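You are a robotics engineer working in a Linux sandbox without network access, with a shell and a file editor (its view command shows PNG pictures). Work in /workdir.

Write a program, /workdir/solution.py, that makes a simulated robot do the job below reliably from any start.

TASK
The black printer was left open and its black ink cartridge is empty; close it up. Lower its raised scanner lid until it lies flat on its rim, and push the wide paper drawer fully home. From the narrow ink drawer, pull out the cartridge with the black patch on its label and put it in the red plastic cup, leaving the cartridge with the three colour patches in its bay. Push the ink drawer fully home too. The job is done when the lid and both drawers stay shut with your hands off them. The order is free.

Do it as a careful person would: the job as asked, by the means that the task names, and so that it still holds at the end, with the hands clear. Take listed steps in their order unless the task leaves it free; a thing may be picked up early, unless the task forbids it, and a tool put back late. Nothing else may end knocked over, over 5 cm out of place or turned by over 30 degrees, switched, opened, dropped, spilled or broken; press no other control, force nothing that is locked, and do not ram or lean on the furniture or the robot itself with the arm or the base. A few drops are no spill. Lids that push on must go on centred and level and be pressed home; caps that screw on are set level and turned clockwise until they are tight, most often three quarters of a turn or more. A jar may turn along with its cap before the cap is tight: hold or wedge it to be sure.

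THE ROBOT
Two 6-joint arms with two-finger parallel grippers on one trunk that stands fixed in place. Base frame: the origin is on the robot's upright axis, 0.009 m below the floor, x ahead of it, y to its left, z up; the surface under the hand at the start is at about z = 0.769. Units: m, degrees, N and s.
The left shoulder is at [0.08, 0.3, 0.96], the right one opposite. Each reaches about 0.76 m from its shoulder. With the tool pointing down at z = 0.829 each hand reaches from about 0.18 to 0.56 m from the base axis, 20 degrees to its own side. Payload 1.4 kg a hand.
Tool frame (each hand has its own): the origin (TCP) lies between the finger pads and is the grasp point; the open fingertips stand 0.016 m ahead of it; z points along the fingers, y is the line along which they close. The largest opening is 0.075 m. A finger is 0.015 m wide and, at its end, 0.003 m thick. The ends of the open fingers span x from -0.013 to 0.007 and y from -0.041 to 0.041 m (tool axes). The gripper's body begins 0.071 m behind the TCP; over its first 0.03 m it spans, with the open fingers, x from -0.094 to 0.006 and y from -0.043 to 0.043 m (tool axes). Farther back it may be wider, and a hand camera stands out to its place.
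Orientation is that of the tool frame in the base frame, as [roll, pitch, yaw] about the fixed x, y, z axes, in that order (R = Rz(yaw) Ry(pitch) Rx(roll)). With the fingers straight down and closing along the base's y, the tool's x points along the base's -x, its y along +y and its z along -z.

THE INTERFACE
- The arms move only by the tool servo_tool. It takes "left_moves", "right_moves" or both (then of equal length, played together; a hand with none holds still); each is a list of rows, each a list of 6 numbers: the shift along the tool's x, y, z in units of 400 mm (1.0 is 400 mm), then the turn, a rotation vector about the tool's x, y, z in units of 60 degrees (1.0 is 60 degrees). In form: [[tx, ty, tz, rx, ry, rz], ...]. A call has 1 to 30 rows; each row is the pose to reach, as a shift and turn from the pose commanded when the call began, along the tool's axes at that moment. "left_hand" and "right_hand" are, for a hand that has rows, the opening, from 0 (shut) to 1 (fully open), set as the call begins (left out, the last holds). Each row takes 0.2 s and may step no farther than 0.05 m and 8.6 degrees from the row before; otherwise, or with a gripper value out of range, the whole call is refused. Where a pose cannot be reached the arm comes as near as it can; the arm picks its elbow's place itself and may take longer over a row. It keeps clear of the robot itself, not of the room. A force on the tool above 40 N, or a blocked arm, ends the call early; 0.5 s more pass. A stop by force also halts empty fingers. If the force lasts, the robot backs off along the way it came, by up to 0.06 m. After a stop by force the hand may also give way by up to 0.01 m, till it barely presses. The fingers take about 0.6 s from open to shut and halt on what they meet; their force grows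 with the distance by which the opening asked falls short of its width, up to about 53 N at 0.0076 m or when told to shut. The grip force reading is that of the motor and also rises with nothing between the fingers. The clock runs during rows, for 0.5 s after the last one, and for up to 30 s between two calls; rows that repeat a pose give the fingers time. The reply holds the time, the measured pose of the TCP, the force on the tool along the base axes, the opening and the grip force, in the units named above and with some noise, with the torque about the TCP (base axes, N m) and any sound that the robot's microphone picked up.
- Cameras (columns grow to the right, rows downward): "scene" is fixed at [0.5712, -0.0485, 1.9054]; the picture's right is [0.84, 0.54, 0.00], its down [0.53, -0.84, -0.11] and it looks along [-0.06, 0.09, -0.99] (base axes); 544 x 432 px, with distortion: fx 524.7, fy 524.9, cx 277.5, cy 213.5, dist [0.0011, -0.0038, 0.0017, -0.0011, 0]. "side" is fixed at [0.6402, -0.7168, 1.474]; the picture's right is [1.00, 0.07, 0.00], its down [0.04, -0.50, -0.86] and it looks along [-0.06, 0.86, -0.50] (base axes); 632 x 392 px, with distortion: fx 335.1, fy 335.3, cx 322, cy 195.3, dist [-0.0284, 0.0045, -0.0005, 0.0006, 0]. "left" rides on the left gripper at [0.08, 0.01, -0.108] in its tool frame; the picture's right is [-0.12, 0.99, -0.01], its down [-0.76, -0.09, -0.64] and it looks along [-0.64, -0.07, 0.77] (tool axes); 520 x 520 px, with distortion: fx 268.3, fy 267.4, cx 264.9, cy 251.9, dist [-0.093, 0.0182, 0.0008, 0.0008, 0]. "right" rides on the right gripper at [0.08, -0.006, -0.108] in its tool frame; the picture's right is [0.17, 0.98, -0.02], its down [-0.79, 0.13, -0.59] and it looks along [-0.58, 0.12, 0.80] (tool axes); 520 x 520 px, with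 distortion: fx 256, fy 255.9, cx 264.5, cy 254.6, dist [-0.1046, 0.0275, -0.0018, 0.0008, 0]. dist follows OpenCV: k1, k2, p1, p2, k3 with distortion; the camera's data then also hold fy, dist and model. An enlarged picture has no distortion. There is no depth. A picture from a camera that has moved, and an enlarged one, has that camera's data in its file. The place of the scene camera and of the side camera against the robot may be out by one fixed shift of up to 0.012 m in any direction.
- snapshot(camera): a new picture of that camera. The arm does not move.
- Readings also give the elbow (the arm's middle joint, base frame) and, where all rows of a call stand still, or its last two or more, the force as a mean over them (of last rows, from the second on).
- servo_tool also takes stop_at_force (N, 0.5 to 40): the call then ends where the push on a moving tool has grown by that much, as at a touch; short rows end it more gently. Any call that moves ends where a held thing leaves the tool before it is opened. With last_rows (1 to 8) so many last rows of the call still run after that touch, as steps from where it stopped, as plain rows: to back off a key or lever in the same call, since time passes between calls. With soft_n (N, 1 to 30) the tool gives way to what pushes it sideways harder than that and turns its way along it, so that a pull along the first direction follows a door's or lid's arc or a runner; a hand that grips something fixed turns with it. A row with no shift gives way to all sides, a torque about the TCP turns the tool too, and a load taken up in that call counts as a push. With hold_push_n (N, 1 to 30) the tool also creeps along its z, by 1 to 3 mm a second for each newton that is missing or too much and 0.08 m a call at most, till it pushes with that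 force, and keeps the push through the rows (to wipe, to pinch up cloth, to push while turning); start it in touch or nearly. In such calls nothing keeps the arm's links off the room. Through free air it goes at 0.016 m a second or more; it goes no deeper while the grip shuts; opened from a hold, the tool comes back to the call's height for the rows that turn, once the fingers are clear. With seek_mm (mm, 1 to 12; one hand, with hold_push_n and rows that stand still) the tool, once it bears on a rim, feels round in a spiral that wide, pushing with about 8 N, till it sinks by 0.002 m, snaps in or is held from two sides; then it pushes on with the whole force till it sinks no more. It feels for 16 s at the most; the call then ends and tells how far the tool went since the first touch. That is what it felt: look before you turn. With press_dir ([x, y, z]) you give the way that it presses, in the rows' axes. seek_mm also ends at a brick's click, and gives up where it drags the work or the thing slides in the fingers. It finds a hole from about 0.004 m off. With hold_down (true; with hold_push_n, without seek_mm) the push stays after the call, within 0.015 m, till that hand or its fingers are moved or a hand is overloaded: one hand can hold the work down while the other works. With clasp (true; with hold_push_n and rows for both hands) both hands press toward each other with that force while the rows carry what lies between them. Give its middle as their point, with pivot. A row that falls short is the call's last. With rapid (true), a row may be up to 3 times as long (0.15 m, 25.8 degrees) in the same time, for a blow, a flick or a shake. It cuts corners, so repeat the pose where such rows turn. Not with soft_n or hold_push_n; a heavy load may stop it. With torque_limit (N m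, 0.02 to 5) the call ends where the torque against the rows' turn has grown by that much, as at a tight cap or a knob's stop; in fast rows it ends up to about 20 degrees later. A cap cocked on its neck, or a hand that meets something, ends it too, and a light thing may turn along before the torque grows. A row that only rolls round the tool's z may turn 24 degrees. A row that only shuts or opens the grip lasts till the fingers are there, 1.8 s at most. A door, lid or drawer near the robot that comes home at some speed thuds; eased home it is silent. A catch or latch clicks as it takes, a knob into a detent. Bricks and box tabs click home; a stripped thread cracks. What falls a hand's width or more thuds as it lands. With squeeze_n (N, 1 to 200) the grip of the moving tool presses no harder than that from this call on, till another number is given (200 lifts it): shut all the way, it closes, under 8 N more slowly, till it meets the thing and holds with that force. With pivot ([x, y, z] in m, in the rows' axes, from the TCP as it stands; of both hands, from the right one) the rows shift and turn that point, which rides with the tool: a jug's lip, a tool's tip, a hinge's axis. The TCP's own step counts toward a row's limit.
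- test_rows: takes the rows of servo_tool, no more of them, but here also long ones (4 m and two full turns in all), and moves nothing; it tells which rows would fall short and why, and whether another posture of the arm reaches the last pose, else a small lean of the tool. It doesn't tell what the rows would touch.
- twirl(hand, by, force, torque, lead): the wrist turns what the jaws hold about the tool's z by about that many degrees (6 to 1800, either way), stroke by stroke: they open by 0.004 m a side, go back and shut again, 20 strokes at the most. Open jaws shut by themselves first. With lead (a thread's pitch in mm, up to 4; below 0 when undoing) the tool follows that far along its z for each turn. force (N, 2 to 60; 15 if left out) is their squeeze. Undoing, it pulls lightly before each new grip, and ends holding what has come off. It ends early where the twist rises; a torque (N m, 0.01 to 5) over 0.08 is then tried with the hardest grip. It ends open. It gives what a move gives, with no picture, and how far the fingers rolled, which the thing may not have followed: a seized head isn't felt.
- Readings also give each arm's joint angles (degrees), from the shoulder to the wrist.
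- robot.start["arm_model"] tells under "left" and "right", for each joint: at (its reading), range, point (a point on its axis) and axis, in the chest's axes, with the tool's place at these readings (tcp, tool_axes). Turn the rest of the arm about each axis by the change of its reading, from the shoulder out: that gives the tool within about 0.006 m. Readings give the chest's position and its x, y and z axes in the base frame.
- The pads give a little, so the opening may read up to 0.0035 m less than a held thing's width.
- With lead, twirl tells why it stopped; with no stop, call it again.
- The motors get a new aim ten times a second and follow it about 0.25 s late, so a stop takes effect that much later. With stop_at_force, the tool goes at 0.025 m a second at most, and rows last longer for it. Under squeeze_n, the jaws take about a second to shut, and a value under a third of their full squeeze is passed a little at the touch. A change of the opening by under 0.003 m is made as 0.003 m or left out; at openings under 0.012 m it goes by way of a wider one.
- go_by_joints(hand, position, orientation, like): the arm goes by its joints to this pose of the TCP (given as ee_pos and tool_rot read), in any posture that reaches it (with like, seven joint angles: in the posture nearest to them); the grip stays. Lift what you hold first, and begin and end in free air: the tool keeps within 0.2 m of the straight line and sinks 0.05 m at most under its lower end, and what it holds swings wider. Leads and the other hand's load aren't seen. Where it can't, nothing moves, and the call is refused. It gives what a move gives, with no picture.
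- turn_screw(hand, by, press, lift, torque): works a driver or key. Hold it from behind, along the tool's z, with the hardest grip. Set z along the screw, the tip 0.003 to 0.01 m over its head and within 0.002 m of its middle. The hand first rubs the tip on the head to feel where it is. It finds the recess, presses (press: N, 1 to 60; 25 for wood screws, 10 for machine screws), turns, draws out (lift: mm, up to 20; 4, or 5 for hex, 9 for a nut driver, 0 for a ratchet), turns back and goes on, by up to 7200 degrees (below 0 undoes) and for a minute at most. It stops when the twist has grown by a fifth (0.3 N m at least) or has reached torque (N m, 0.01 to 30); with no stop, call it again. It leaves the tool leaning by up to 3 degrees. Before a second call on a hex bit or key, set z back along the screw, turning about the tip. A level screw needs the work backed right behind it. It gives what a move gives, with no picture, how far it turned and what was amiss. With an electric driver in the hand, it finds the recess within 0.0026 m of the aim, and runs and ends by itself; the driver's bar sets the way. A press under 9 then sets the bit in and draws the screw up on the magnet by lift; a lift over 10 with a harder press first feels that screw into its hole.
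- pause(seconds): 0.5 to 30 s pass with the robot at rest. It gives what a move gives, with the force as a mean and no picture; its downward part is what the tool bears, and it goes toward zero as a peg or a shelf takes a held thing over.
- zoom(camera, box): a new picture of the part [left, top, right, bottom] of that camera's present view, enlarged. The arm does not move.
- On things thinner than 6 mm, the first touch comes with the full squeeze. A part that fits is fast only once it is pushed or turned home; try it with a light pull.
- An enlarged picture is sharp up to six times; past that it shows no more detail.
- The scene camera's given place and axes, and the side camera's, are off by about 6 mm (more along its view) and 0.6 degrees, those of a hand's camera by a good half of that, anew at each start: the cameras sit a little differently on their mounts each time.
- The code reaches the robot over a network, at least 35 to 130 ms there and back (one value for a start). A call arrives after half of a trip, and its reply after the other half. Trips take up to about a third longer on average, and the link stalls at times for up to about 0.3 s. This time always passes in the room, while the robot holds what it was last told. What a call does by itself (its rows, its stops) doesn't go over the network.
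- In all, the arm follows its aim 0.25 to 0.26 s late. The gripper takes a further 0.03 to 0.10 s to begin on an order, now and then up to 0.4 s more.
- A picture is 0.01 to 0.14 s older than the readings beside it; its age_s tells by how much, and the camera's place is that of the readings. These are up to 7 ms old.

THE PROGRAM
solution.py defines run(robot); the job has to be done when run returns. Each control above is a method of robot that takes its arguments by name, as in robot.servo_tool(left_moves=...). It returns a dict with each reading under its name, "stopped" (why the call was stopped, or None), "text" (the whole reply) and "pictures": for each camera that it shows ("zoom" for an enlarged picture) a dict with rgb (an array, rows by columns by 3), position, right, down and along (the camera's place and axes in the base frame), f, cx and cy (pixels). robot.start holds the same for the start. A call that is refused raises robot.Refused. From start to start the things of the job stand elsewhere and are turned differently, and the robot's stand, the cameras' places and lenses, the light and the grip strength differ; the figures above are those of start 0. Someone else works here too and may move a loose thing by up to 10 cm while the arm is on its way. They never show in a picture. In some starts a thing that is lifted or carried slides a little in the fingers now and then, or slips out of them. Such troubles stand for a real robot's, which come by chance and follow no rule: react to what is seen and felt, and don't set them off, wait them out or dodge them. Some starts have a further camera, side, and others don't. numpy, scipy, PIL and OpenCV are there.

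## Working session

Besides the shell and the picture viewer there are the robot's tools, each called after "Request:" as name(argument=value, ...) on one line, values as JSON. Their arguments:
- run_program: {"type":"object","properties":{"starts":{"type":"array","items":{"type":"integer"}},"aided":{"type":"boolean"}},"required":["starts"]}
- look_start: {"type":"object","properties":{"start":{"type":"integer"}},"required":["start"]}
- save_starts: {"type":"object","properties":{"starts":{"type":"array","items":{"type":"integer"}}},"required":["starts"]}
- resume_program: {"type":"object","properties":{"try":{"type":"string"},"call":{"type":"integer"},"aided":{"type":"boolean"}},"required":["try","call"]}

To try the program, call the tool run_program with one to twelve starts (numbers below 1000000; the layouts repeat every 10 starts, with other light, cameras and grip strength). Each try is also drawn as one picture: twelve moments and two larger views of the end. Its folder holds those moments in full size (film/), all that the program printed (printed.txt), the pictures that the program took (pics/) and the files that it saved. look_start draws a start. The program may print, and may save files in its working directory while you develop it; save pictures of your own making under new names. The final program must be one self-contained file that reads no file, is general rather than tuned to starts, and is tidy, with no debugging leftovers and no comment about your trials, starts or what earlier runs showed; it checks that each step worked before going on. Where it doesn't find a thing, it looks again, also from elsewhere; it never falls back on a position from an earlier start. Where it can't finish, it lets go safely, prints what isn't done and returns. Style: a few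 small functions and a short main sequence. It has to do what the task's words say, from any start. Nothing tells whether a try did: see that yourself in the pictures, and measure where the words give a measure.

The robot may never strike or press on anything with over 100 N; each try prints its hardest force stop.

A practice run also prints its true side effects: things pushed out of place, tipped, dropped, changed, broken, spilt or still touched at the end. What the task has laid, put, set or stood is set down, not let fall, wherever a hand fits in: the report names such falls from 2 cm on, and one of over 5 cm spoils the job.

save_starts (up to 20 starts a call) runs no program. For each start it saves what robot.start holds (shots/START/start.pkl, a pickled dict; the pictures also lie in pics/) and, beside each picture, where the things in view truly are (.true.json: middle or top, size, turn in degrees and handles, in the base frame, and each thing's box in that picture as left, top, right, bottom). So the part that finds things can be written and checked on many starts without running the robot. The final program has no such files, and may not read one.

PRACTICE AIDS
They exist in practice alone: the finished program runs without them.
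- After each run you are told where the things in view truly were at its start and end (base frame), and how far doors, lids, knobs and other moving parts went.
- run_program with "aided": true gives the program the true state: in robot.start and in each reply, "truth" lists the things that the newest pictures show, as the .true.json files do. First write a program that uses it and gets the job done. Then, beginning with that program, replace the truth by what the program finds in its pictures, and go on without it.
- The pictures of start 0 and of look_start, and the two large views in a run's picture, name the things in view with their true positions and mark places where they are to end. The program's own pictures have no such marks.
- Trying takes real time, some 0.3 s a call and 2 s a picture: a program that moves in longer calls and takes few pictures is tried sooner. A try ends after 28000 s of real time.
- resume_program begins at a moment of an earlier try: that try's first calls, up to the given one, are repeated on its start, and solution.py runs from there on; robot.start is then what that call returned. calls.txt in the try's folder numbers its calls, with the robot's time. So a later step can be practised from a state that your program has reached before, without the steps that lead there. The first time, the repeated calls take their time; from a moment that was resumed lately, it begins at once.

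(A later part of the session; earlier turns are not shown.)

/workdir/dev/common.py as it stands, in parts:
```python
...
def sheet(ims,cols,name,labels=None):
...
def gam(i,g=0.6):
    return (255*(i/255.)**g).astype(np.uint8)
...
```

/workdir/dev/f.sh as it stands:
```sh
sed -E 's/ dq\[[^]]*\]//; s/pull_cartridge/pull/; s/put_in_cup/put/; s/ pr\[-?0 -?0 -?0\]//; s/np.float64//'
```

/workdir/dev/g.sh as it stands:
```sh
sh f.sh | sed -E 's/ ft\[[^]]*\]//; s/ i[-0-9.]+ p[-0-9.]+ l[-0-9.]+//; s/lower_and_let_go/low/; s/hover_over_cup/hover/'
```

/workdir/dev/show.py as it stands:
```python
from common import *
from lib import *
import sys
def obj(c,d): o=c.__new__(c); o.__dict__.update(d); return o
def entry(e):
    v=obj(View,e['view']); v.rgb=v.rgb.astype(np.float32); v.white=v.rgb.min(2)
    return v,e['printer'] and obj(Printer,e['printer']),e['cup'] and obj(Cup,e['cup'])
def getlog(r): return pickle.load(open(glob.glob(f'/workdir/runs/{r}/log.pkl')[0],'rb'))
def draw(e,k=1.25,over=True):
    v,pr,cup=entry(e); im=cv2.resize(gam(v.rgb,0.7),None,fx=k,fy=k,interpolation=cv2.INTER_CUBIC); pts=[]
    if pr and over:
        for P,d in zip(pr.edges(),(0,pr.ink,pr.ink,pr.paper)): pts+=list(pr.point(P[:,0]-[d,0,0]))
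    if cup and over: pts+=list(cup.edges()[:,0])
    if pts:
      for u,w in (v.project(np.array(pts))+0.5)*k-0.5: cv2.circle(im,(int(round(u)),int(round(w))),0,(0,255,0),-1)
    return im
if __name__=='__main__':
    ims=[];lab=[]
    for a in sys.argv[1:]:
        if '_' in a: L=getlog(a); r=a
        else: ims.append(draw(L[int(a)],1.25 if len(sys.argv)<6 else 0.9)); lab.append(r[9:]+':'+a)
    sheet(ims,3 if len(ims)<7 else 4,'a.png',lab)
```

Request:
run_program(starts=[31,22,23,35,26,27,28,29,30], aided=true)

```text
start 31: the program ran to its end; ended at 212 s after 136 calls; force stops 0; side effects: none; picture: runs/021_start31/film.png
truly, at the start (base frame, m): printer scanner lid middle [0.735, 0.192, 0.979], turned to 28.5 degrees (shut 0.0, open 70.0); printer paper drawer middle [0.616, 0.189, 0.775], slid to 0.08 (shut 0.0, open 0.29); black ink cartridge middle [0.519, 0.046, 0.808], turned -89.0 degrees; plastic cup middle [0.396, -0.27, 0.799], turned 66.0 degrees; printer ink drawer middle [0.523, 0.031, 0.797], slid to 0.0932 (shut 0.0, open 0.1); printer power key middle [0.532, 0.3, 0.872], slid to -0.0 (shut 0.0, open 0.003); printer copy key middle [0.532, 0.272, 0.872], slid to -0.0 (shut 0.0, open 0.003); printer photo key middle [0.533, 0.244, 0.872], slid to -0.0 (shut 0.0, open 0.003); printer scan key middle [0.534, 0.216, 0.872], slid to -0.0 (shut 0.0, open 0.003); printer test page key middle [0.534, 0.188, 0.872], slid to -0.0 (shut 0.0, open 0.003); printer head clean key middle [0.535, 0.16, 0.872], slid to -0.0 (shut 0.0, open 0.003); power adapter middle [0.344, 0.439, 0.686], turned 155.0 degrees; stack of copy paper middle [0.624, 0.19, 0.779], turned -89.0 degrees; statement envelope middle [0.651, -0.36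, 0.766], turned -52.0 degrees; black tape roll middle [0.452, 0.524, 0.688], turned -177.0 degrees; printer output tray middle [0.678, 0.191, 0.8], slid to 0.0 (shut 0.0, open 0.15)
truly, at the end (base frame, m): printer scanner lid middle [0.715, 0.192, 0.901], turned to -0.0 degrees (shut 0.0, open 70.0); printer paper drawer middle [0.696, 0.191, 0.775], slid to 0.0 (shut 0.0, open 0.29); black ink cartridge middle [0.395, -0.269, 0.812], turned -154.0 degrees; plastic cup middle [0.395, -0.269, 0.799], turned 65.0 degrees; printer ink drawer middle [0.616, 0.033, 0.797], slid to 0.0 (shut 0.0, open 0.1); printer power key middle [0.532, 0.3, 0.872], slid to -0.0 (shut 0.0, open 0.003); printer copy key middle [0.532, 0.272, 0.872], slid to -0.0 (shut 0.0, open 0.003); printer photo key middle [0.533, 0.244, 0.872], slid to -0.0 (shut 0.0, open 0.003); printer scan key middle [0.534, 0.216, 0.872], slid to -0.0 (shut 0.0, open 0.003); printer test page key middle [0.534, 0.188, 0.872], slid to -0.0 (shut 0.0, open 0.003); printer head clean key middle [0.535, 0.16, 0.872], slid to -0.0 (shut 0.0, open 0.003)
truly, parts that move: printer scanner lid turns from 0 (shut) to 70 (open) degrees: 28.5 at the start, -0 to 28.5 on the way, -0 at the end; printer paper drawer slides from 0 (shut) to 290 (open) mm: 80 at the start, -0 to 80 on the way, 0 at the end; printer ink drawer slides from 0 (shut) to 100 (open) mm: 93.2 at the start, -0 to 99.2 on the way, 0 at the end; printer power key slides from 0 (shut) to 3 (open) mm: -0 at the start, -0 to -0 on the way, -0 at the end; printer copy key slides from 0 (shut) to 3 (open) mm: -0 at the start, -0 to -0 on the way, -0 at the end; printer photo key slides from 0 (shut) to 3 (open) mm: -0 at the start, -0 to -0 on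 the way, -0 at the end; printer scan key slides from 0 (shut) to 3 (open) mm: -0 at the start, -0 to -0 on the way, -0 at the end; printer test page key slides from 0 (shut) to 3 (open) mm: -0 at the start, -0 to -0 on the way, -0 at the end
The printer is closed up and the cartridge is in the cup.

start 22: the program ran to its end; ended at 208 s after 131 calls; force stops 0; side effects: none; picture: runs/021_start22/film.png
truly, at the start (base frame, m): printer scanner lid middle [0.759, 0.171, 0.983], turned to 30.0 degrees (shut 0.0, open 70.0); printer paper drawer middle [0.638, 0.182, 0.775], slid to 0.08 (shut 0.0, open 0.29); black ink cartridge middle [0.525, 0.051, 0.808], turned -96.0 degrees; plastic cup middle [0.33, -0.215, 0.799], turned -56.0 degrees; printer ink drawer middle [0.527, 0.035, 0.797], slid to 0.0933 (shut 0.0, open 0.1); printer copy key middle [0.565, 0.274, 0.872], slid to -0.0 (shut 0.0, open 0.003); printer power key middle [0.568, 0.302, 0.872], slid to -0.0 (shut 0.0, open 0.003); printer photo key middle [0.562, 0.246, 0.872], slid to -0.0 (shut 0.0, open 0.003); printer scan key middle [0.56, 0.218, 0.872], slid to -0.0 (shut 0.0, open 0.003); printer test page key middle [0.557, 0.19, 0.872], slid to -0.0 (shut 0.0, open 0.003); printer head clean key middle [0.554, 0.162, 0.872], slid to -0.0 (shut 0.0, open 0.003); power adapter middle [0.35, 0.451, 0.707], turned -124.0 degrees; perforated monitor riser middle [0.673, -0.303, 0.821], turned -103.0 degrees; stack of copy paper middle [0.646, 0.182, 0.779], turned -96.0 degrees; colour ink cartridge middle [0.522, 0.021, 0.808], turned -96.0 degrees; statement envelope middle [0.7, -0.339, 0.766], turned -53.0 degrees
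truly, at the end (base frame, m): printer scanner lid middle [0.737, 0.173, 0.901], turned to -0.0 degrees (shut 0.0, open 70.0); printer paper drawer middle [0.718, 0.175, 0.775], slid to 0.0 (shut 0.0, open 0.29); black ink cartridge middle [0.329, -0.213, 0.818], turned -171.0 degrees; plastic cup middle [0.329, -0.213, 0.799], turned -56.0 degrees; printer ink drawer middle [0.62, 0.027, 0.797], slid to 0.0 (shut 0.0, open 0.1); printer copy key middle [0.565, 0.274, 0.872], slid to -0.0 (shut 0.0, open 0.003); printer photo key middle [0.562, 0.246, 0.872], slid to -0.0 (shut 0.0, open 0.003); printer power key middle [0.568, 0.302, 0.872], slid to -0.0 (shut 0.0, open 0.003); printer scan key middle [0.56, 0.218, 0.872], slid to -0.0 (shut 0.0, open 0.003); printer test page key middle [0.557, 0.19, 0.872], slid to -0.0 (shut 0.0, open 0.003); printer head clean key middle [0.554, 0.162, 0.872], slid to -0.0 (shut 0.0, open 0.003)
truly, parts that move: printer scanner lid turns from 0 (shut) to 70 (open) degrees: 30 at the start, -0 to 30 on the way, -0 at the end; printer paper drawer slides from 0 (shut) to 290 (open) mm: 80 at the start, -0 to 80 on the way, 0 at the end; printer ink drawer slides from 0 (shut) to 100 (open) mm: 93.3 at the start, -0 to 99.7 on the way, 0 at the end; printer copy key slides from 0 (shut) to 3 (open) mm: -0 at the start, -0 to -0 on the way, -0 at the end; printer power key slides from 0 (shut) to 3 (open) mm: -0 at the start, -0 to -0 on the way, -0 at the end; printer photo key slides from 0 (shut) to 3 (open) mm: -0 at the start, -0 to -0 on the way, -0 at the end; printer scan key slides from 0 (shut) to 3 (open) mm: -0 at the start, -0 to -0 on the way, -0 at the end; printer test page key slides from 0 (shut) to 3 (open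) mm: -0 at the start, -0 to -0 on the way, -0 at the end
The printer is closed up and the cartridge is in the cup.

start 23: the program ran to its end; ended at 190 s after 122 calls; force stops 0; side effects: none; picture: runs/021_start23/film.png
truly, at the start (base frame, m): printer scanner lid middle [0.704, 0.101, 0.976], turned to 27.1 degrees (shut 0.0, open 70.0); printer paper drawer middle [0.587, 0.098, 0.776], slid to 0.08 (shut 0.0, open 0.29); black ink cartridge middle [0.487, -0.046, 0.809], turned 92.0 degrees; plastic cup middle [0.318, -0.129, 0.8], turned 23.0 degrees; printer ink drawer middle [0.492, -0.061, 0.798], slid to 0.0961 (shut 0.0, open 0.1); printer power key middle [0.502, 0.208, 0.873], slid to -0.0 (shut 0.0, open 0.003); printer copy key middle [0.503, 0.18, 0.873], slid to -0.0 (shut 0.0, open 0.003); printer photo key middle [0.503, 0.152, 0.873], slid to -0.0 (shut 0.0, open 0.003); printer scan key middle [0.504, 0.124, 0.873], slid to -0.0 (shut 0.0, open 0.003); power adapter middle [0.298, 0.364, 0.709], turned -110.0 degrees; printer test page key middle [0.505, 0.096, 0.873], slid to -0.0 (shut 0.0, open 0.003); black tape roll middle [0.421, 0.432, 0.688], turned 3.0 degrees; colour ink cartridge middle [0.488, -0.077, 0.809], turned -88.0 degrees; printer head clean key middle [0.506, 0.068, 0.873], slid to -0.0 (shut 0.0, open 0.003); statement envelope middle [0.61, -0.434, 0.767], turned -131.0 degrees; stack of copy paper middle [0.594, 0.098, 0.78], turned -88.0 degrees
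truly, at the end (base frame, m): printer scanner lid middle [0.685, 0.101, 0.902], turned to -0.0 degrees (shut 0.0, open 70.0); printer paper drawer middle [0.667, 0.1, 0.776], slid to 0.0 (shut 0.0, open 0.29); black ink cartridge middle [0.319, -0.129, 0.817], turned 11.0 degrees; plastic cup middle [0.318, -0.128, 0.8], turned 24.0 degrees; printer ink drawer middle [0.588, -0.059, 0.798], slid to 0.0 (shut 0.0, open 0.1); printer power key middle [0.502, 0.208, 0.873], slid to -0.0 (shut 0.0, open 0.003); printer copy key middle [0.503, 0.18, 0.873], slid to -0.0 (shut 0.0, open 0.003); printer photo key middle [0.503, 0.152, 0.873], slid to -0.0 (shut 0.0, open 0.003); printer scan key middle [0.504, 0.124, 0.873], slid to -0.0 (shut 0.0, open 0.003); printer test page key middle [0.505, 0.096, 0.873], slid to -0.0 (shut 0.0, open 0.003); printer head clean key middle [0.506, 0.068, 0.873], slid to -0.0 (shut 0.0, open 0.003); power adapter middle [0.298, 0.364, 0.709], turned -110.0 degrees
truly, parts that move: printer scanner lid turns from 0 (shut) to 70 (open) degrees: 27.1 at the start, -0 to 27.1 on the way, -0 at the end; printer paper drawer slides from 0 (shut) to 290 (open) mm: 80 at the start, -0 to 80 on the way, 0 at the end; printer ink drawer slides from 0 (shut) to 100 (open) mm: 96.1 at the start, 0 to 96.2 on the way, 0 at the end; printer power key slides from 0 (shut) to 3 (open) mm: -0 at the start, -0 to -0 on the way, -0 at the end; printer copy key slides from 0 (shut) to 3 (open) mm: -0 at the start, -0 to -0 on the way, -0 at the end; printer photo key slides from 0 (shut) to 3 (open) mm: -0 at the start, -0 to -0 on the way, -0 at the end; printer scan key slides from 0 (shut) to 3 (open) mm: -0 at the start, -0 to -0 on the way, -0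 at the end; printer test page key slides from 0 (shut) to 3 (open) mm: -0 at the start, -0 to -0 on the way, -0 at the end
The printer is closed up and the cartridge is in the cup.

start 35: the program ran to its end; ended at 164 s after 115 calls; force stops 0; side effects: none; picture: runs/021_start35/film.png
truly, at the start (base frame, m): printer scanner lid middle [0.397, 0.694, 0.999], turned to 35.5 degrees (shut 0.0, open 70.0); printer paper drawer middle [0.313, 0.594, 0.778], slid to 0.08 (shut 0.0, open 0.29); black ink cartridge middle [0.352, 0.421, 0.811], turned 140.0 degrees; plastic cup middle [0.371, 0.232, 0.803], turned -121.0 degrees; printer ink drawer middle [0.367, 0.415, 0.8], slid to 0.1 (shut 0.0, open 0.1); colour ink cartridge middle [0.376, 0.401, 0.811], turned -40.0 degrees; printer head clean key middle [0.282, 0.514, 0.875], slid to -0.0 (shut 0.0, open 0.003); printer test page key middle [0.261, 0.532, 0.875], slid to -0.0 (shut 0.0, open 0.003); printer scan key middle [0.239, 0.55, 0.875], slid to -0.0 (shut 0.0, open 0.003); printer photo key middle [0.218, 0.568, 0.875], slid to -0.0 (shut 0.0, open 0.003); stack of copy paper middle [0.319, 0.6, 0.782], turned -40.0 degrees; printer copy key middle [0.197, 0.586, 0.875], slid to -0.0 (shut 0.0, open 0.003); printer output tray middle [0.354, 0.642, 0.803], slid to 0.0 (shut 0.0, open 0.15); desk pencil drawer middle [0.656, 0.119, 0.698], slid to 0.0 (shut 0.0, open 0.28); printer power key middle [0.175, 0.604, 0.875], slid to -0.0 (shut 0.0, open 0.003); printer middle [0.369, 0.66, 0.832], turned -40.0 degrees
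truly, at the end (base frame, m): printer scanner lid middle [0.377, 0.67, 0.905], turned to -0.0 degrees (shut 0.0, open 70.0); printer paper drawer middle [0.365, 0.655, 0.778], slid to 0.0 (shut 0.0, open 0.29); black ink cartridge middle [0.37, 0.233, 0.821], turned 140.0 degrees; plastic cup middle [0.371, 0.232, 0.803], turned -121.0 degrees; printer ink drawer middle [0.431, 0.491, 0.8], slid to 0.0 (shut 0.0, open 0.1); printer head clean key middle [0.282, 0.514, 0.875], slid to -0.0 (shut 0.0, open 0.003); printer test page key middle [0.261, 0.532, 0.875], slid to -0.0 (shut 0.0, open 0.003); printer scan key middle [0.239, 0.55, 0.875], slid to -0.0 (shut 0.0, open 0.003); printer photo key middle [0.218, 0.568, 0.875], slid to -0.0 (shut 0.0, open 0.003); printer copy key middle [0.197, 0.586, 0.875], slid to -0.0 (shut 0.0, open 0.003); printer power key middle [0.175, 0.604, 0.875], slid to -0.0 (shut 0.0, open 0.003); colour ink cartridge middle [0.44, 0.478, 0.811], turned -40.0 degrees
truly, parts that move: printer scanner lid turns from 0 (shut) to 70 (open) degrees: 35.5 at the start, 0 to 35.5 on the way, -0 at the end; printer paper drawer slides from 0 (shut) to 290 (open) mm: 80 at the start, -0 to 80 on the way, 0 at the end; printer ink drawer slides from 0 (shut) to 100 (open) mm: 100 at the start, -0 to 100 on the way, 0 at the end; printer head clean key slides from 0 (shut) to 3 (open) mm: -0 at the start, -0 to -0 on the way, -0 at the end; printer test page key slides from 0 (shut) to 3 (open) mm: -0 at the start, -0 to -0 on the way, -0 at the end; printer scan key slides from 0 (shut) to 3 (open) mm: -0 at the start, -0 to -0 on the way, -0 at the end; printer photo key slides from 0 (shut) to 3 (open) mm: -0 at the start, -0 to -0 on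 the way, -0 at the end; printer copy key slides from 0 (shut) to 3 (open) mm: -0 at the start, -0 to -0 on the way, -0 at the end
The printer is closed up and the cartridge is in the cup.

start 26: the program ran to its end; ended at 210 s after 144 calls; force stops 0; side effects: none; picture: runs/021_start26/film.png
truly, at the start (base frame, m): printer scanner lid middle [0.849, 0.1, 0.983], turned to 32.2 degrees (shut 0.0, open 70.0); printer paper drawer middle [0.725, 0.114, 0.77], slid to 0.08 (shut 0.0, open 0.29); black ink cartridge middle [0.602, -0.014, 0.803], turned 83.0 degrees; plastic cup middle [0.562, -0.233, 0.795], turned 107.0 degrees; printer ink drawer middle [0.605, -0.03, 0.793], slid to 0.1 (shut 0.0, open 0.1); power adapter middle [0.475, 0.409, 0.681], turned 172.0 degrees; printer power key middle [0.656, 0.235, 0.867], slid to -0.0 (shut 0.0, open 0.003); printer copy key middle [0.653, 0.207, 0.867], slid to -0.0 (shut 0.0, open 0.003); printer photo key middle [0.65, 0.179, 0.867], slid to -0.0 (shut 0.0, open 0.003); printer scan key middle [0.647, 0.152, 0.867], slid to -0.0 (shut 0.0, open 0.003); printer test page key middle [0.644, 0.124, 0.867], slid to -0.0 (shut 0.0, open 0.003); printer head clean key middle [0.64, 0.096, 0.867], slid to -0.0 (shut 0.0, open 0.003); colour ink cartridge middle [0.599, -0.044, 0.803], turned -97.0 degrees; black tape roll middle [0.608, 0.468, 0.682], turned -5.0 degrees; wooden plaque middle [0.499, 0.576, 0.672], turned -101.0 degrees; perforated monitor riser middle [0.735, -0.467, 0.814], turned -104.0 degrees
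truly, at the end (base frame, m): printer scanner lid middle [0.823, 0.103, 0.897], turned to -0.0 degrees (shut 0.0, open 70.0); printer paper drawer middle [0.804, 0.105, 0.77], slid to 0.0 (shut 0.0, open 0.29); black ink cartridge middle [0.558, -0.234, 0.814], turned 101.0 degrees; plastic cup middle [0.558, -0.235, 0.795], turned 108.0 degrees; printer ink drawer middle [0.704, -0.041, 0.793], slid to 0.0 (shut 0.0, open 0.1)
truly, parts that move: printer scanner lid turns from 0 (shut) to 70 (open) degrees: 32.2 at the start, -0 to 32.2 on the way, -0 at the end; printer paper drawer slides from 0 (shut) to 290 (open) mm: 80 at the start, -0 to 80 on the way, 0 at the end; printer ink drawer slides from 0 (shut) to 100 (open) mm: 100 at the start, -0 to 100 on the way, 0 at the end; printer power key slides from 0 (shut) to 3 (open) mm: -0 at the start, -0 to -0 on the way, -0 at the end; printer copy key slides from 0 (shut) to 3 (open) mm: -0 at the start, -0 to -0 on the way, -0 at the end; printer photo key slides from 0 (shut) to 3 (open) mm: -0 at the start, -0 to -0 on the way, -0 at the end; printer scan key slides from 0 (shut) to 3 (open) mm: -0 at the start, -0 to -0 on the way, -0 at the end; printer test page key slides from 0 (shut) to 3 (open) mm: -0 at the start, -0 to -0 on the way, -0 at the end
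The printer is closed up and the cartridge is in the cup.

start 27: the program ran to its end; ended at 203 s after 132 calls; force stops 0; side effects: none; picture: runs/021_start27/film.png
truly, at the start (base frame, m): printer scanner lid middle [0.766, 0.2, 0.99], turned to 32.3 degrees (shut 0.0, open 70.0); printer paper drawer middle [0.641, 0.194, 0.777], slid to 0.08 (shut 0.0, open 0.29); black ink cartridge middle [0.549, 0.047, 0.81], turned -87.0 degrees; plastic cup middle [0.51, -0.16, 0.801], turned 95.0 degrees; printer ink drawer middle [0.554, 0.032, 0.799], slid to 0.0925 (shut 0.0, open 0.1); printer power key middle [0.554, 0.301, 0.874], slid to -0.0 (shut 0.0, open 0.003); printer copy key middle [0.555, 0.273, 0.874], slid to -0.0 (shut 0.0, open 0.003); printer photo key middle [0.557, 0.245, 0.874], slid to -0.0 (shut 0.0, open 0.003); printer scan key middle [0.558, 0.218, 0.874], slid to -0.0 (shut 0.0, open 0.003); printer test page key middle [0.559, 0.19, 0.874], slid to -0.0 (shut 0.0, open 0.003); printer head clean key middle [0.561, 0.162, 0.874], slid to -0.0 (shut 0.0, open 0.003); power adapter middle [0.336, 0.444, 0.687], turned -176.0 degrees; stack of copy paper middle [0.649, 0.194, 0.781], turned -87.0 degrees; black tape roll middle [0.468, 0.524, 0.69], turned -176.0 degrees; colour ink cartridge middle [0.55, 0.017, 0.81], turned -87.0 degrees; printer output tray middle [0.704, 0.197, 0.802], slid to 0.0 (shut 0.0, open 0.15)
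truly, at the end (base frame, m): printer scanner lid middle [0.74, 0.199, 0.903], turned to -0.0 degrees (shut 0.0, open 70.0); printer paper drawer middle [0.721, 0.198, 0.777], slid to -0.0 (shut 0.0, open 0.29); black ink cartridge middle [0.509, -0.159, 0.82], turned -148.0 degrees; plastic cup middle [0.509, -0.159, 0.801], turned 97.0 degrees; printer ink drawer middle [0.646, 0.037, 0.799], slid to -0.0 (shut 0.0, open 0.1); printer power key middle [0.554, 0.301, 0.874], slid to -0.0 (shut 0.0, open 0.003); printer copy key middle [0.555, 0.273, 0.874], slid to -0.0 (shut 0.0, open 0.003); printer photo key middle [0.557, 0.245, 0.874], slid to -0.0 (shut 0.0, open 0.003); printer scan key middle [0.558, 0.218, 0.874], slid to -0.0 (shut 0.0, open 0.003); printer test page key middle [0.559, 0.19, 0.874], slid to -0.0 (shut 0.0, open 0.003); printer head clean key middle [0.561, 0.162, 0.874], slid to -0.0 (shut 0.0, open 0.003)
truly, parts that move: printer scanner lid turns from 0 (shut) to 70 (open) degrees: 32.3 at the start, -0 to 32.3 on the way, -0 at the end; printer paper drawer slides from 0 (shut) to 290 (open) mm: 80 at the start, -0 to 80 on the way, -0 at the end; printer ink drawer slides from 0 (shut) to 100 (open) mm: 92.5 at the start, -0 to 100 on the way, -0 at the end; printer power key slides from 0 (shut) to 3 (open) mm: -0 at the start, -0 to -0 on the way, -0 at the end; printer copy key slides from 0 (shut) to 3 (open) mm: -0 at the start, -0 to -0 on the way, -0 at the end; printer photo key slides from 0 (shut) to 3 (open) mm: -0 at the start, -0 to -0 on the way, -0 at the end; printer scan key slides from 0 (shut) to 3 (open) mm: -0 at the start, -0 to -0 on the way, -0 at the end; printer test page key slides from 0 (shut) to 3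 (open) mm: -0 at the start, -0 to -0 on the way, -0 at the end
The printer is closed up and the cartridge is in the cup.

start 28: the program ran to its end; ended at 170 s after 112 calls; force stops 0; side effects: none; picture: runs/021_start28/film.png
truly, at the start (base frame, m): printer scanner lid middle [0.383, 0.735, 0.991], turned to 34.2 degrees (shut 0.0, open 70.0); printer paper drawer middle [0.301, 0.637, 0.773], slid to 0.08 (shut 0.0, open 0.29); black ink cartridge middle [0.341, 0.464, 0.806], turned 140.0 degrees; plastic cup middle [0.398, 0.233, 0.797], turned 151.0 degrees; printer ink drawer middle [0.356, 0.457, 0.796], slid to 0.1 (shut 0.0, open 0.1); colour ink cartridge middle [0.365, 0.444, 0.806], turned -40.0 degrees; printer head clean key middle [0.27, 0.556, 0.87], slid to -0.0 (shut 0.0, open 0.003); printer test page key middle [0.249, 0.574, 0.87], slid to -0.0 (shut 0.0, open 0.003); printer scan key middle [0.227, 0.592, 0.87], slid to -0.0 (shut 0.0, open 0.003); desk pencil drawer middle [0.646, 0.163, 0.694], slid to 0.0 (shut 0.0, open 0.28); printer photo key middle [0.206, 0.61, 0.87], slid to -0.0 (shut 0.0, open 0.003); stack of copy paper middle [0.306, 0.643, 0.777], turned -40.0 degrees; perforated monitor riser middle [0.781, 0.325, 0.818], turned -30.0 degrees; printer copy key middle [0.184, 0.628, 0.87], slid to -0.0 (shut 0.0, open 0.003); printer output tray middle [0.342, 0.685, 0.798], slid to 0.0 (shut 0.0, open 0.15); printer power key middle [0.163, 0.646, 0.87], slid to -0.0 (shut 0.0, open 0.003)
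truly, at the end (base frame, m): printer scanner lid middle [0.365, 0.713, 0.9], turned to -0.0 degrees (shut 0.0, open 70.0); printer paper drawer middle [0.353, 0.698, 0.773], slid to 0.0 (shut 0.0, open 0.29); black ink cartridge middle [0.394, 0.229, 0.822], turned 127.0 degrees; plastic cup middle [0.394, 0.229, 0.797], turned 152.0 degrees; printer ink drawer middle [0.42, 0.534, 0.796], slid to 0.0 (shut 0.0, open 0.1); printer head clean key middle [0.27, 0.556, 0.87], slid to -0.0 (shut 0.0, open 0.003); printer test page key middle [0.249, 0.574, 0.87], slid to -0.0 (shut 0.0, open 0.003); printer scan key middle [0.227, 0.592, 0.87], slid to -0.0 (shut 0.0, open 0.003); printer photo key middle [0.206, 0.61, 0.87], slid to -0.0 (shut 0.0, open 0.003); printer copy key middle [0.184, 0.628, 0.87], slid to -0.0 (shut 0.0, open 0.003); colour ink cartridge middle [0.429, 0.521, 0.806], turned -40.0 degrees; printer power key middle [0.163, 0.646, 0.87], slid to -0.0 (shut 0.0, open 0.003)
truly, parts that move: printer scanner lid turns from 0 (shut) to 70 (open) degrees: 34.2 at the start, -0 to 34.2 on the way, -0 at the end; printer paper drawer slides from 0 (shut) to 290 (open) mm: 80 at the start, -0 to 80 on the way, 0 at the end; printer ink drawer slides from 0 (shut) to 100 (open) mm: 100 at the start, -0 to 100 on the way, 0 at the end; printer head clean key slides from 0 (shut) to 3 (open) mm: -0 at the start, -0 to -0 on the way, -0 at the end; printer test page key slides from 0 (shut) to 3 (open) mm: -0 at the start, -0 to -0 on the way, -0 at the end; printer scan key slides from 0 (shut) to 3 (open) mm: -0 at the start, -0 to -0 on the way, -0 at the end; desk pencil drawer slides from 0 (shut) to 280 (open) mm: 0 at the start, 0 to 0 on the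 way, 0 at the end; printer photo key slides from 0 (shut) to 3 (open) mm: -0 at the start, -0 to -0 on the way, -0 at the end
The printer is closed up and the cartridge is in the cup.

start 29: the program ran to its end; ended at 198 s after 124 calls; force stops 0; side effects: none; picture: runs/021_start29/film.png
truly, at the start (base frame, m): printer scanner lid middle [0.817, -0.041, 0.965], turned to 25.1 degrees (shut 0.0, open 70.0); printer paper drawer middle [0.739, 0.044, 0.769], slid to 0.08 (shut 0.0, open 0.29); black ink cartridge middle [0.562, 0.027, 0.802], turned 43.0 degrees; plastic cup middle [0.346, -0.123, 0.795], turned -28.0 degrees; printer ink drawer middle [0.554, 0.013, 0.791], slid to 0.1 (shut 0.0, open 0.1); perforated monitor riser middle [0.438, -0.355, 0.812], turned -121.0 degrees; statement envelope middle [0.393, -0.413, 0.76], turned -155.0 degrees; printer cord middle [0.606, -0.509, 0.767]; colour ink cartridge middle [0.54, 0.006, 0.802], turned -137.0 degrees; printer head clean key middle [0.663, 0.085, 0.866], slid to -0.0 (shut 0.0, open 0.003); printer test page key middle [0.683, 0.104, 0.866], slid to -0.0 (shut 0.0, open 0.003); printer scan key middle [0.704, 0.123, 0.866], slid to -0.0 (shut 0.0, open 0.003); printer photo key middle [0.725, 0.142, 0.866], slid to -0.0 (shut 0.0, open 0.003); printer copy key middle [0.745, 0.161, 0.866], slid to -0.0 (shut 0.0, open 0.003); printer power key middle [0.766, 0.18, 0.866], slid to -0.0 (shut 0.0, open 0.003); power adapter middle [0.722, 0.433, 0.704], turned -80.0 degrees
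truly, at the end (base frame, m): printer scanner lid middle [0.806, -0.029, 0.896], turned to -0.0 degrees (shut 0.0, open 70.0); printer paper drawer middle [0.793, -0.015, 0.769], slid to 0.0 (shut 0.0, open 0.29); black ink cartridge middle [0.343, -0.12, 0.816], turned 34.0 degrees; plastic cup middle [0.343, -0.12, 0.795], turned -31.0 degrees; printer ink drawer middle [0.622, -0.06, 0.791], slid to 0.0 (shut 0.0, open 0.1); perforated monitor riser middle [0.438, -0.355, 0.812], turned -121.0 degrees; statement envelope middle [0.393, -0.413, 0.76], turned -155.0 degrees
truly, parts that move: printer scanner lid turns from 0 (shut) to 70 (open) degrees: 25.1 at the start, -0 to 25.1 on the way, -0 at the end; printer paper drawer slides from 0 (shut) to 290 (open) mm: 80 at the start, -0 to 80 on the way, 0 at the end; printer ink drawer slides from 0 (shut) to 100 (open) mm: 100 at the start, 0 to 100 on the way, 0 at the end; printer head clean key slides from 0 (shut) to 3 (open) mm: -0 at the start, -0 to -0 on the way, -0 at the end; printer test page key slides from 0 (shut) to 3 (open) mm: -0 at the start, -0 to -0 on the way, -0 at the end; printer scan key slides from 0 (shut) to 3 (open) mm: -0 at the start, -0 to -0 on the way, -0 at the end; printer photo key slides from 0 (shut) to 3 (open) mm: -0 at the start, -0 to -0 on the way, -0 at the end; printer copy key slides from 0 (shut) to 3 (open) mm: -0 at the start, -0 to -0 on the way, -0 at the end
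The printer is closed up and the cartridge is in the cup.

start 30: the program ran to its end; ended at 196 s after 128 calls; force stops 0; side effects: none; picture: runs/021_start30/film.png
truly, at the start (base frame, m): printer scanner lid middle [0.826, 0.171, 0.982], turned to 28.0 degrees (shut 0.0, open 70.0); printer paper drawer middle [0.707, 0.168, 0.779], slid to 0.08 (shut 0.0, open 0.29); black ink cartridge middle [0.606, 0.025, 0.812], turned 91.0 degrees; plastic cup middle [0.565, -0.203, 0.803], turned 39.0 degrees; printer ink drawer middle [0.611, 0.009, 0.802], slid to 0.0966 (shut 0.0, open 0.1); power adapter middle [0.401, 0.422, 0.707], turned -103.0 degrees; printer power key middle [0.623, 0.278, 0.876], slid to -0.0 (shut 0.0, open 0.003); printer copy key middle [0.623, 0.25, 0.876], slid to -0.0 (shut 0.0, open 0.003); printer photo key middle [0.624, 0.222, 0.876], slid to -0.0 (shut 0.0, open 0.003); printer scan key middle [0.625, 0.194, 0.876], slid to -0.0 (shut 0.0, open 0.003); printer test page key middle [0.625, 0.167, 0.876], slid to -0.0 (shut 0.0, open 0.003); printer head clean key middle [0.626, 0.139, 0.876], slid to -0.0 (shut 0.0, open 0.003); black tape roll middle [0.544, 0.503, 0.692], turned 3.0 degrees; stack of copy paper middle [0.715, 0.168, 0.784], turned -89.0 degrees; wooden plaque middle [0.421, 0.595, 0.681], turned -93.0 degrees; colour ink cartridge middle [0.607, -0.006, 0.812], turned -89.0 degrees
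truly, at the end (base frame, m): printer scanner lid middle [0.806, 0.17, 0.906], turned to -0.0 degrees (shut 0.0, open 70.0); printer paper drawer middle [0.787, 0.17, 0.779], slid to 0.0 (shut 0.0, open 0.29); black ink cartridge middle [0.563, -0.205, 0.825], turned 101.0 degrees; plastic cup middle [0.563, -0.204, 0.803], turned 37.0 degrees; printer ink drawer middle [0.708, 0.012, 0.802], slid to 0.0 (shut 0.0, open 0.1)
truly, parts that move: printer scanner lid turns from 0 (shut) to 70 (open) degrees: 28 at the start, -0 to 28 on the way, -0 at the end; printer paper drawer slides from 0 (shut) to 290 (open) mm: 80 at the start, -0 to 80 on the way, 0 at the end; printer ink drawer slides from 0 (shut) to 100 (open) mm: 96.6 at the start, -0 to 100 on the way, 0 at the end; printer power key slides from 0 (shut) to 3 (open) mm: -0 at the start, -0 to -0 on the way, -0 at the end; printer copy key slides from 0 (shut) to 3 (open) mm: -0 at the start, -0 to -0 on the way, -0 at the end; printer photo key slides from 0 (shut) to 3 (open) mm: -0 at the start, -0 to -0 on the way, -0 at the end; printer scan key slides from 0 (shut) to 3 (open) mm: -0 at the start, -0 to -0 on the way, -0 at the end; printer test page key slides from 0 (shut) to 3 (open) mm: -0 at the start, -0 to -0 on the way, -0 at the end
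The printer is closed up and the cartridge is in the cup.
```

```bash
cd /workdir/dev && python3 summ.py 021 | cut -c1-420; grep -h "  lid " ../runs/021_*/out.txt | tr '\n' ' '
```

```text
== 021_start22 The printer is closed up and the cartridge is in the cup.
     cup None
   37l pull z43[4 1 -14 2 21] | cup 1[-208 -425 34]
    click F1.6 [-5 -159 57]  click F1.2 [-15 -94 15]  click F12.4 [20 64 142]
== 021_start23 The printer is closed up and the cartridge is in the cup.
     cup None
     cup None
   38l pull z43[1 0 -13 2 21] 45l hove z125[-1 6 -16 2 21] | cup 1[-214 -220 34]
    click F1.5 [-6 -161 58]  click F1.9 [-13 -91 18]  click F7.9 [23 159 140]
== 021_start26 The printer is closed up and the cartridge is in the cup.
     cup None
   37r pull z43[-4 -1 -14 2 21] | cup 1[-62 -364 35] 54[-66 -366 35]
    click F1.5 [-6 -158 58]  click F1.7 [-14 -101 19]  click F12.4 [26 121 141]
== 021_start27 The printer is closed up and the cartridge is in the cup.
     cup None
   37l pull z43[3 0 -13 2 21] | cup 1[-89 -347 34]
    click F1.4 [-5 -166 56]  click F2.2 [-14 -100 19]  click F11.7 [20 128 143]
== 021_start28 The printer is closed up and the cartridge is in the cup.
   31l pull z44[2 -1 -12 2 21] 37l hove z130[2 5 -12 1 21] | cup 1[-188 -333 34] 44[-191 -333 34] 46[-194 -333 34]
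    click F1.0 [-5 -165 56]  click F2.4 [-16 103 18]  click F6.1 [23 -85 145]
== 021_start29 The printer is closed up and the cartridge is in the cup.
     cup None
   35l pull z43[-3 -1 -13 1 21] | cup 1[-83 -402 36] 50[-86 -402 36]
    click F1.5 [-4 -164 62]  click F2.1 [-11 -91 15]  click F8.0 [23 -161 141]
== 021_start30 The printer is closed up and the cartridge is in the cup.
     cup None
   36r pull z44[-1 0 -13 1 21] | cup 1[-90 -368 34]
    click F1.2 [-5 -162 53]  click F1.7 [-20 -102 21]  click F9.3 [22 124 141]
== 021_start31 The printer is closed up and the cartridge is in the cup.
     cup None
     cup None
   42l pull z43[2 1 -14 2 22] 49l hove z125[-1 5 -20 2 21] | cup 1[-170 -455 34]
    click F1.7 [-4 -166 58]  click F1.0 [-14 -102 14]  click F10.8 [21 159 144]
== 021_start35 The printer is closed up and the cartridge is in the cup.
   34l pull z43[1 1 -12 2 21] | cup 1[-179 -277 35]
    click F2.4 [-2 -162 60]  click F1.5 [-13 -101 17]  click F8.2 [23 73 146]
  lid 29.5   lid 28.0   lid 32.5   lid 33.0   lid 34.0   lid 24.0   lid 29.0   lid 27.5   lid 36.0 
```

View /workdir/runs/021_start28/film.png

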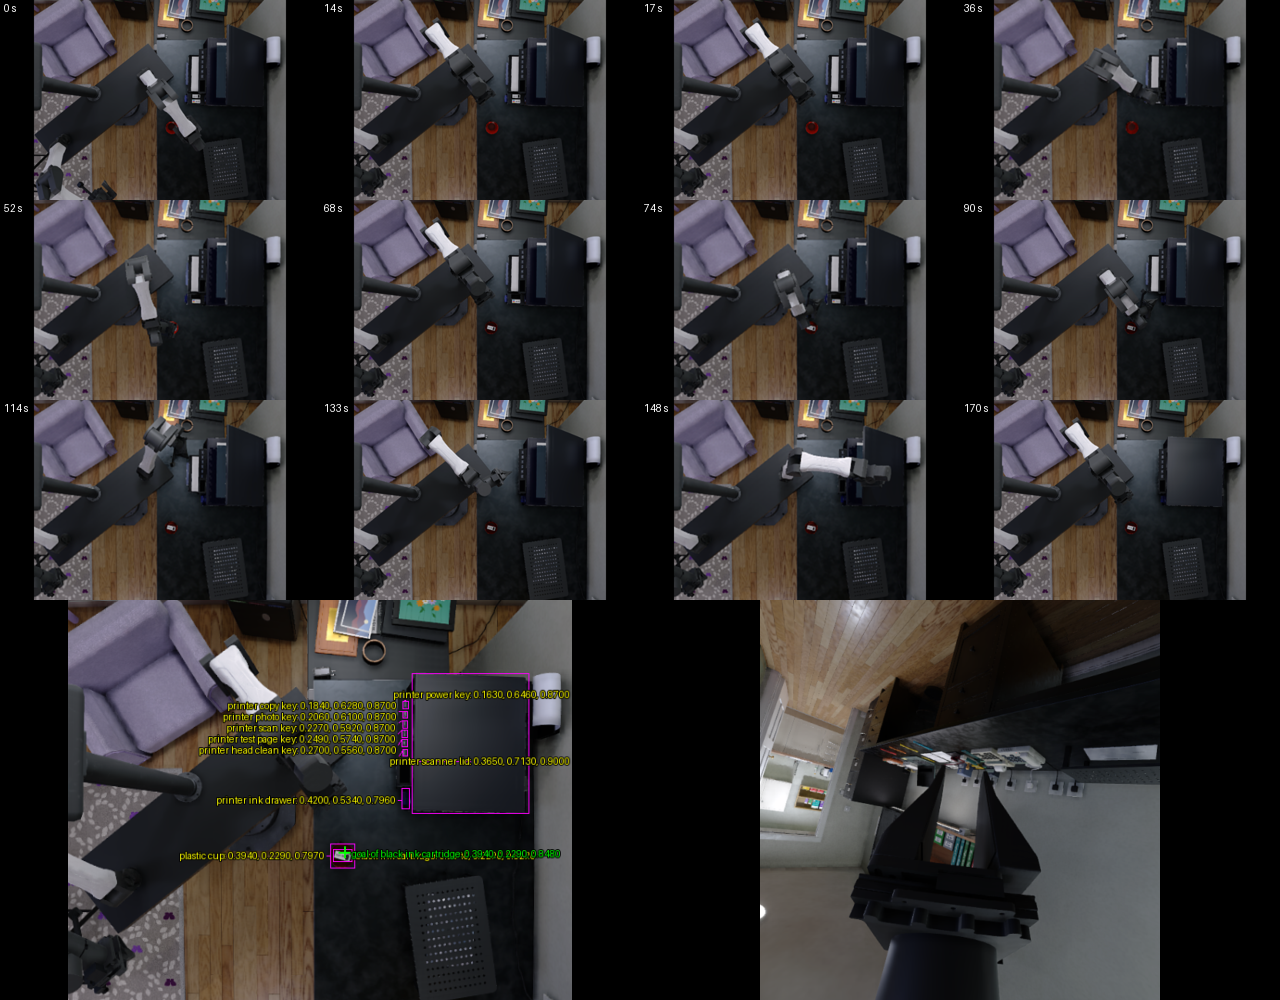

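```bash
cd /workdir/dev && for s in 22 23 26 27 29 30 31; do echo == $s; grep -B1 -A2 "cup None" ../runs/021_start$s/out.txt | sh g.sh | cut -c1-90; done; grep -h "above" ../runs/021_*/out.txt | grep -v view | tr '\n' ' '
```

```text
== 22
  view 17 seen_from_above/from_above scene
  cup None
  above False
  view 18 cup_under left
== 23
  view 17 seen_from_above/from_above scene
  cup None
  above False
  view 18 cup_under left
--
  view 23 shut scene
  cup None
  plan plan_push 0.57 [-0.09 -7.44 61.19 88.97 -6.00 -9.93 -0.88]
  plan plan_push 0.57 [0.09 -1.60 55.97 87.13 4.49 -2.41 7.10]
== 26
  view 17 seen_from_above/from_above scene
  cup None
  above False
  view 18 cup_under right
== 27
  view 17 seen_from_above/from_above scene
  cup None
  above False
  view 18 cup_under left
== 29
  view 16 seen_from_above/from_above scene
  cup None
  above False
  view 17 cup_under left
== 30
  view 17 seen_from_above/from_above scene
  cup None
  above False
  view 18 cup_under right
== 31
  view 17 seen_from_above/from_above scene
  cup None
  above False
  view 18 cup_under left
--
  view 19 seen_from_above/from_above scene
  cup None
  above False
  view 20 cup_under left
  above False   above False   above False   above False   above False   above False   above False   above False   above False   above [4.6 -0.5 0.0]   above [1.3 -0.8 0.0] 
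```

```bash
cd /workdir/dev && cat > t26.py <<'EOF'
from show import *
ims=[];lab=[]
for r in sys.argv[2:]:
  for d in sorted(glob.glob(f'/workdir/runs/{r}')):
    for e in getlog(d.split('/')[-1]):
        if sys.argv[1] in e['who']:
            ims.append(draw(e,380/max(e['view']['rgb'].shape),False)); lab.append(d[-7:])
sheet(ims[:12],4,'a.png',lab)
EOF
python3 t26.py seen_from_above '02[01]_*'; grep -h "above" ../runs/020_*/out.txt | grep -v view
```

```text
  above [-1.0 -3.4 -0.0]
  above False
```

View /workdir/tmp/a.png

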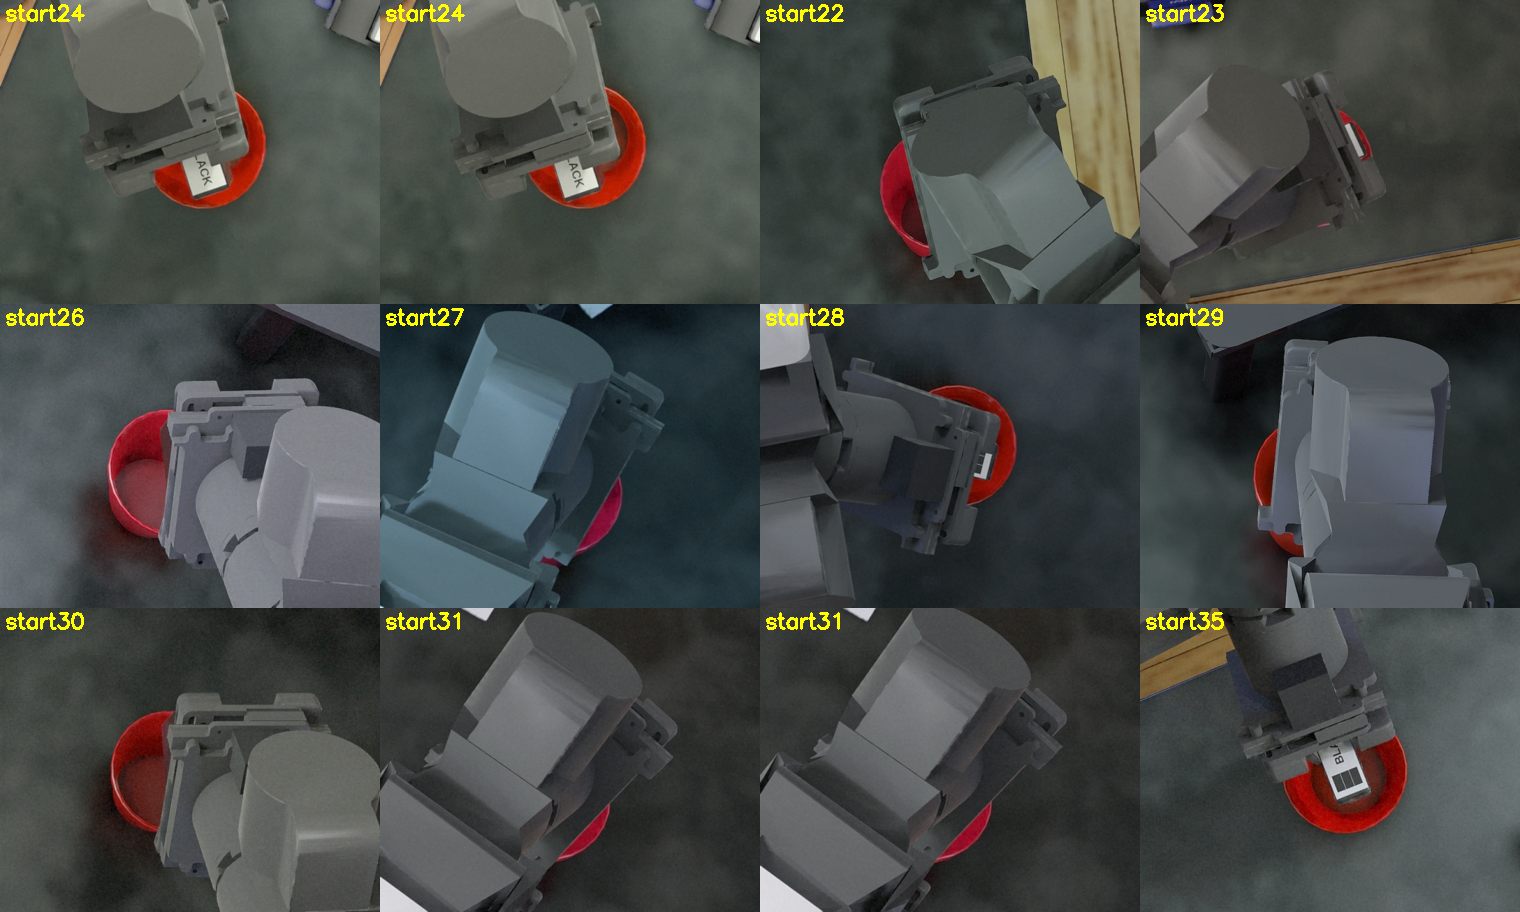

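```bash
cd /workdir/dev && cat > t27.py <<'EOF'
from show import *
ims=[];lab=[]
for r in sys.argv[2:]:
  for d in sorted(glob.glob(f'/workdir/runs/{r}')):
    E=[e for e in getlog(d.split('/')[-1]) if 'cup_under' in e['who']]
    if not E: continue
    e=E[int(sys.argv[1])]
    ims.append(cv2.resize(gam(e['view']['rgb'][110:330,150:380],0.5),None,fx=1.7,fy=1.7,interpolation=cv2.INTER_CUBIC)); lab.append(d[-7:])
sheet(ims[:12],4,'a.png',lab)
EOF
python3 t27.py 0 '02[01]_*'
```

```text
(no output)
```

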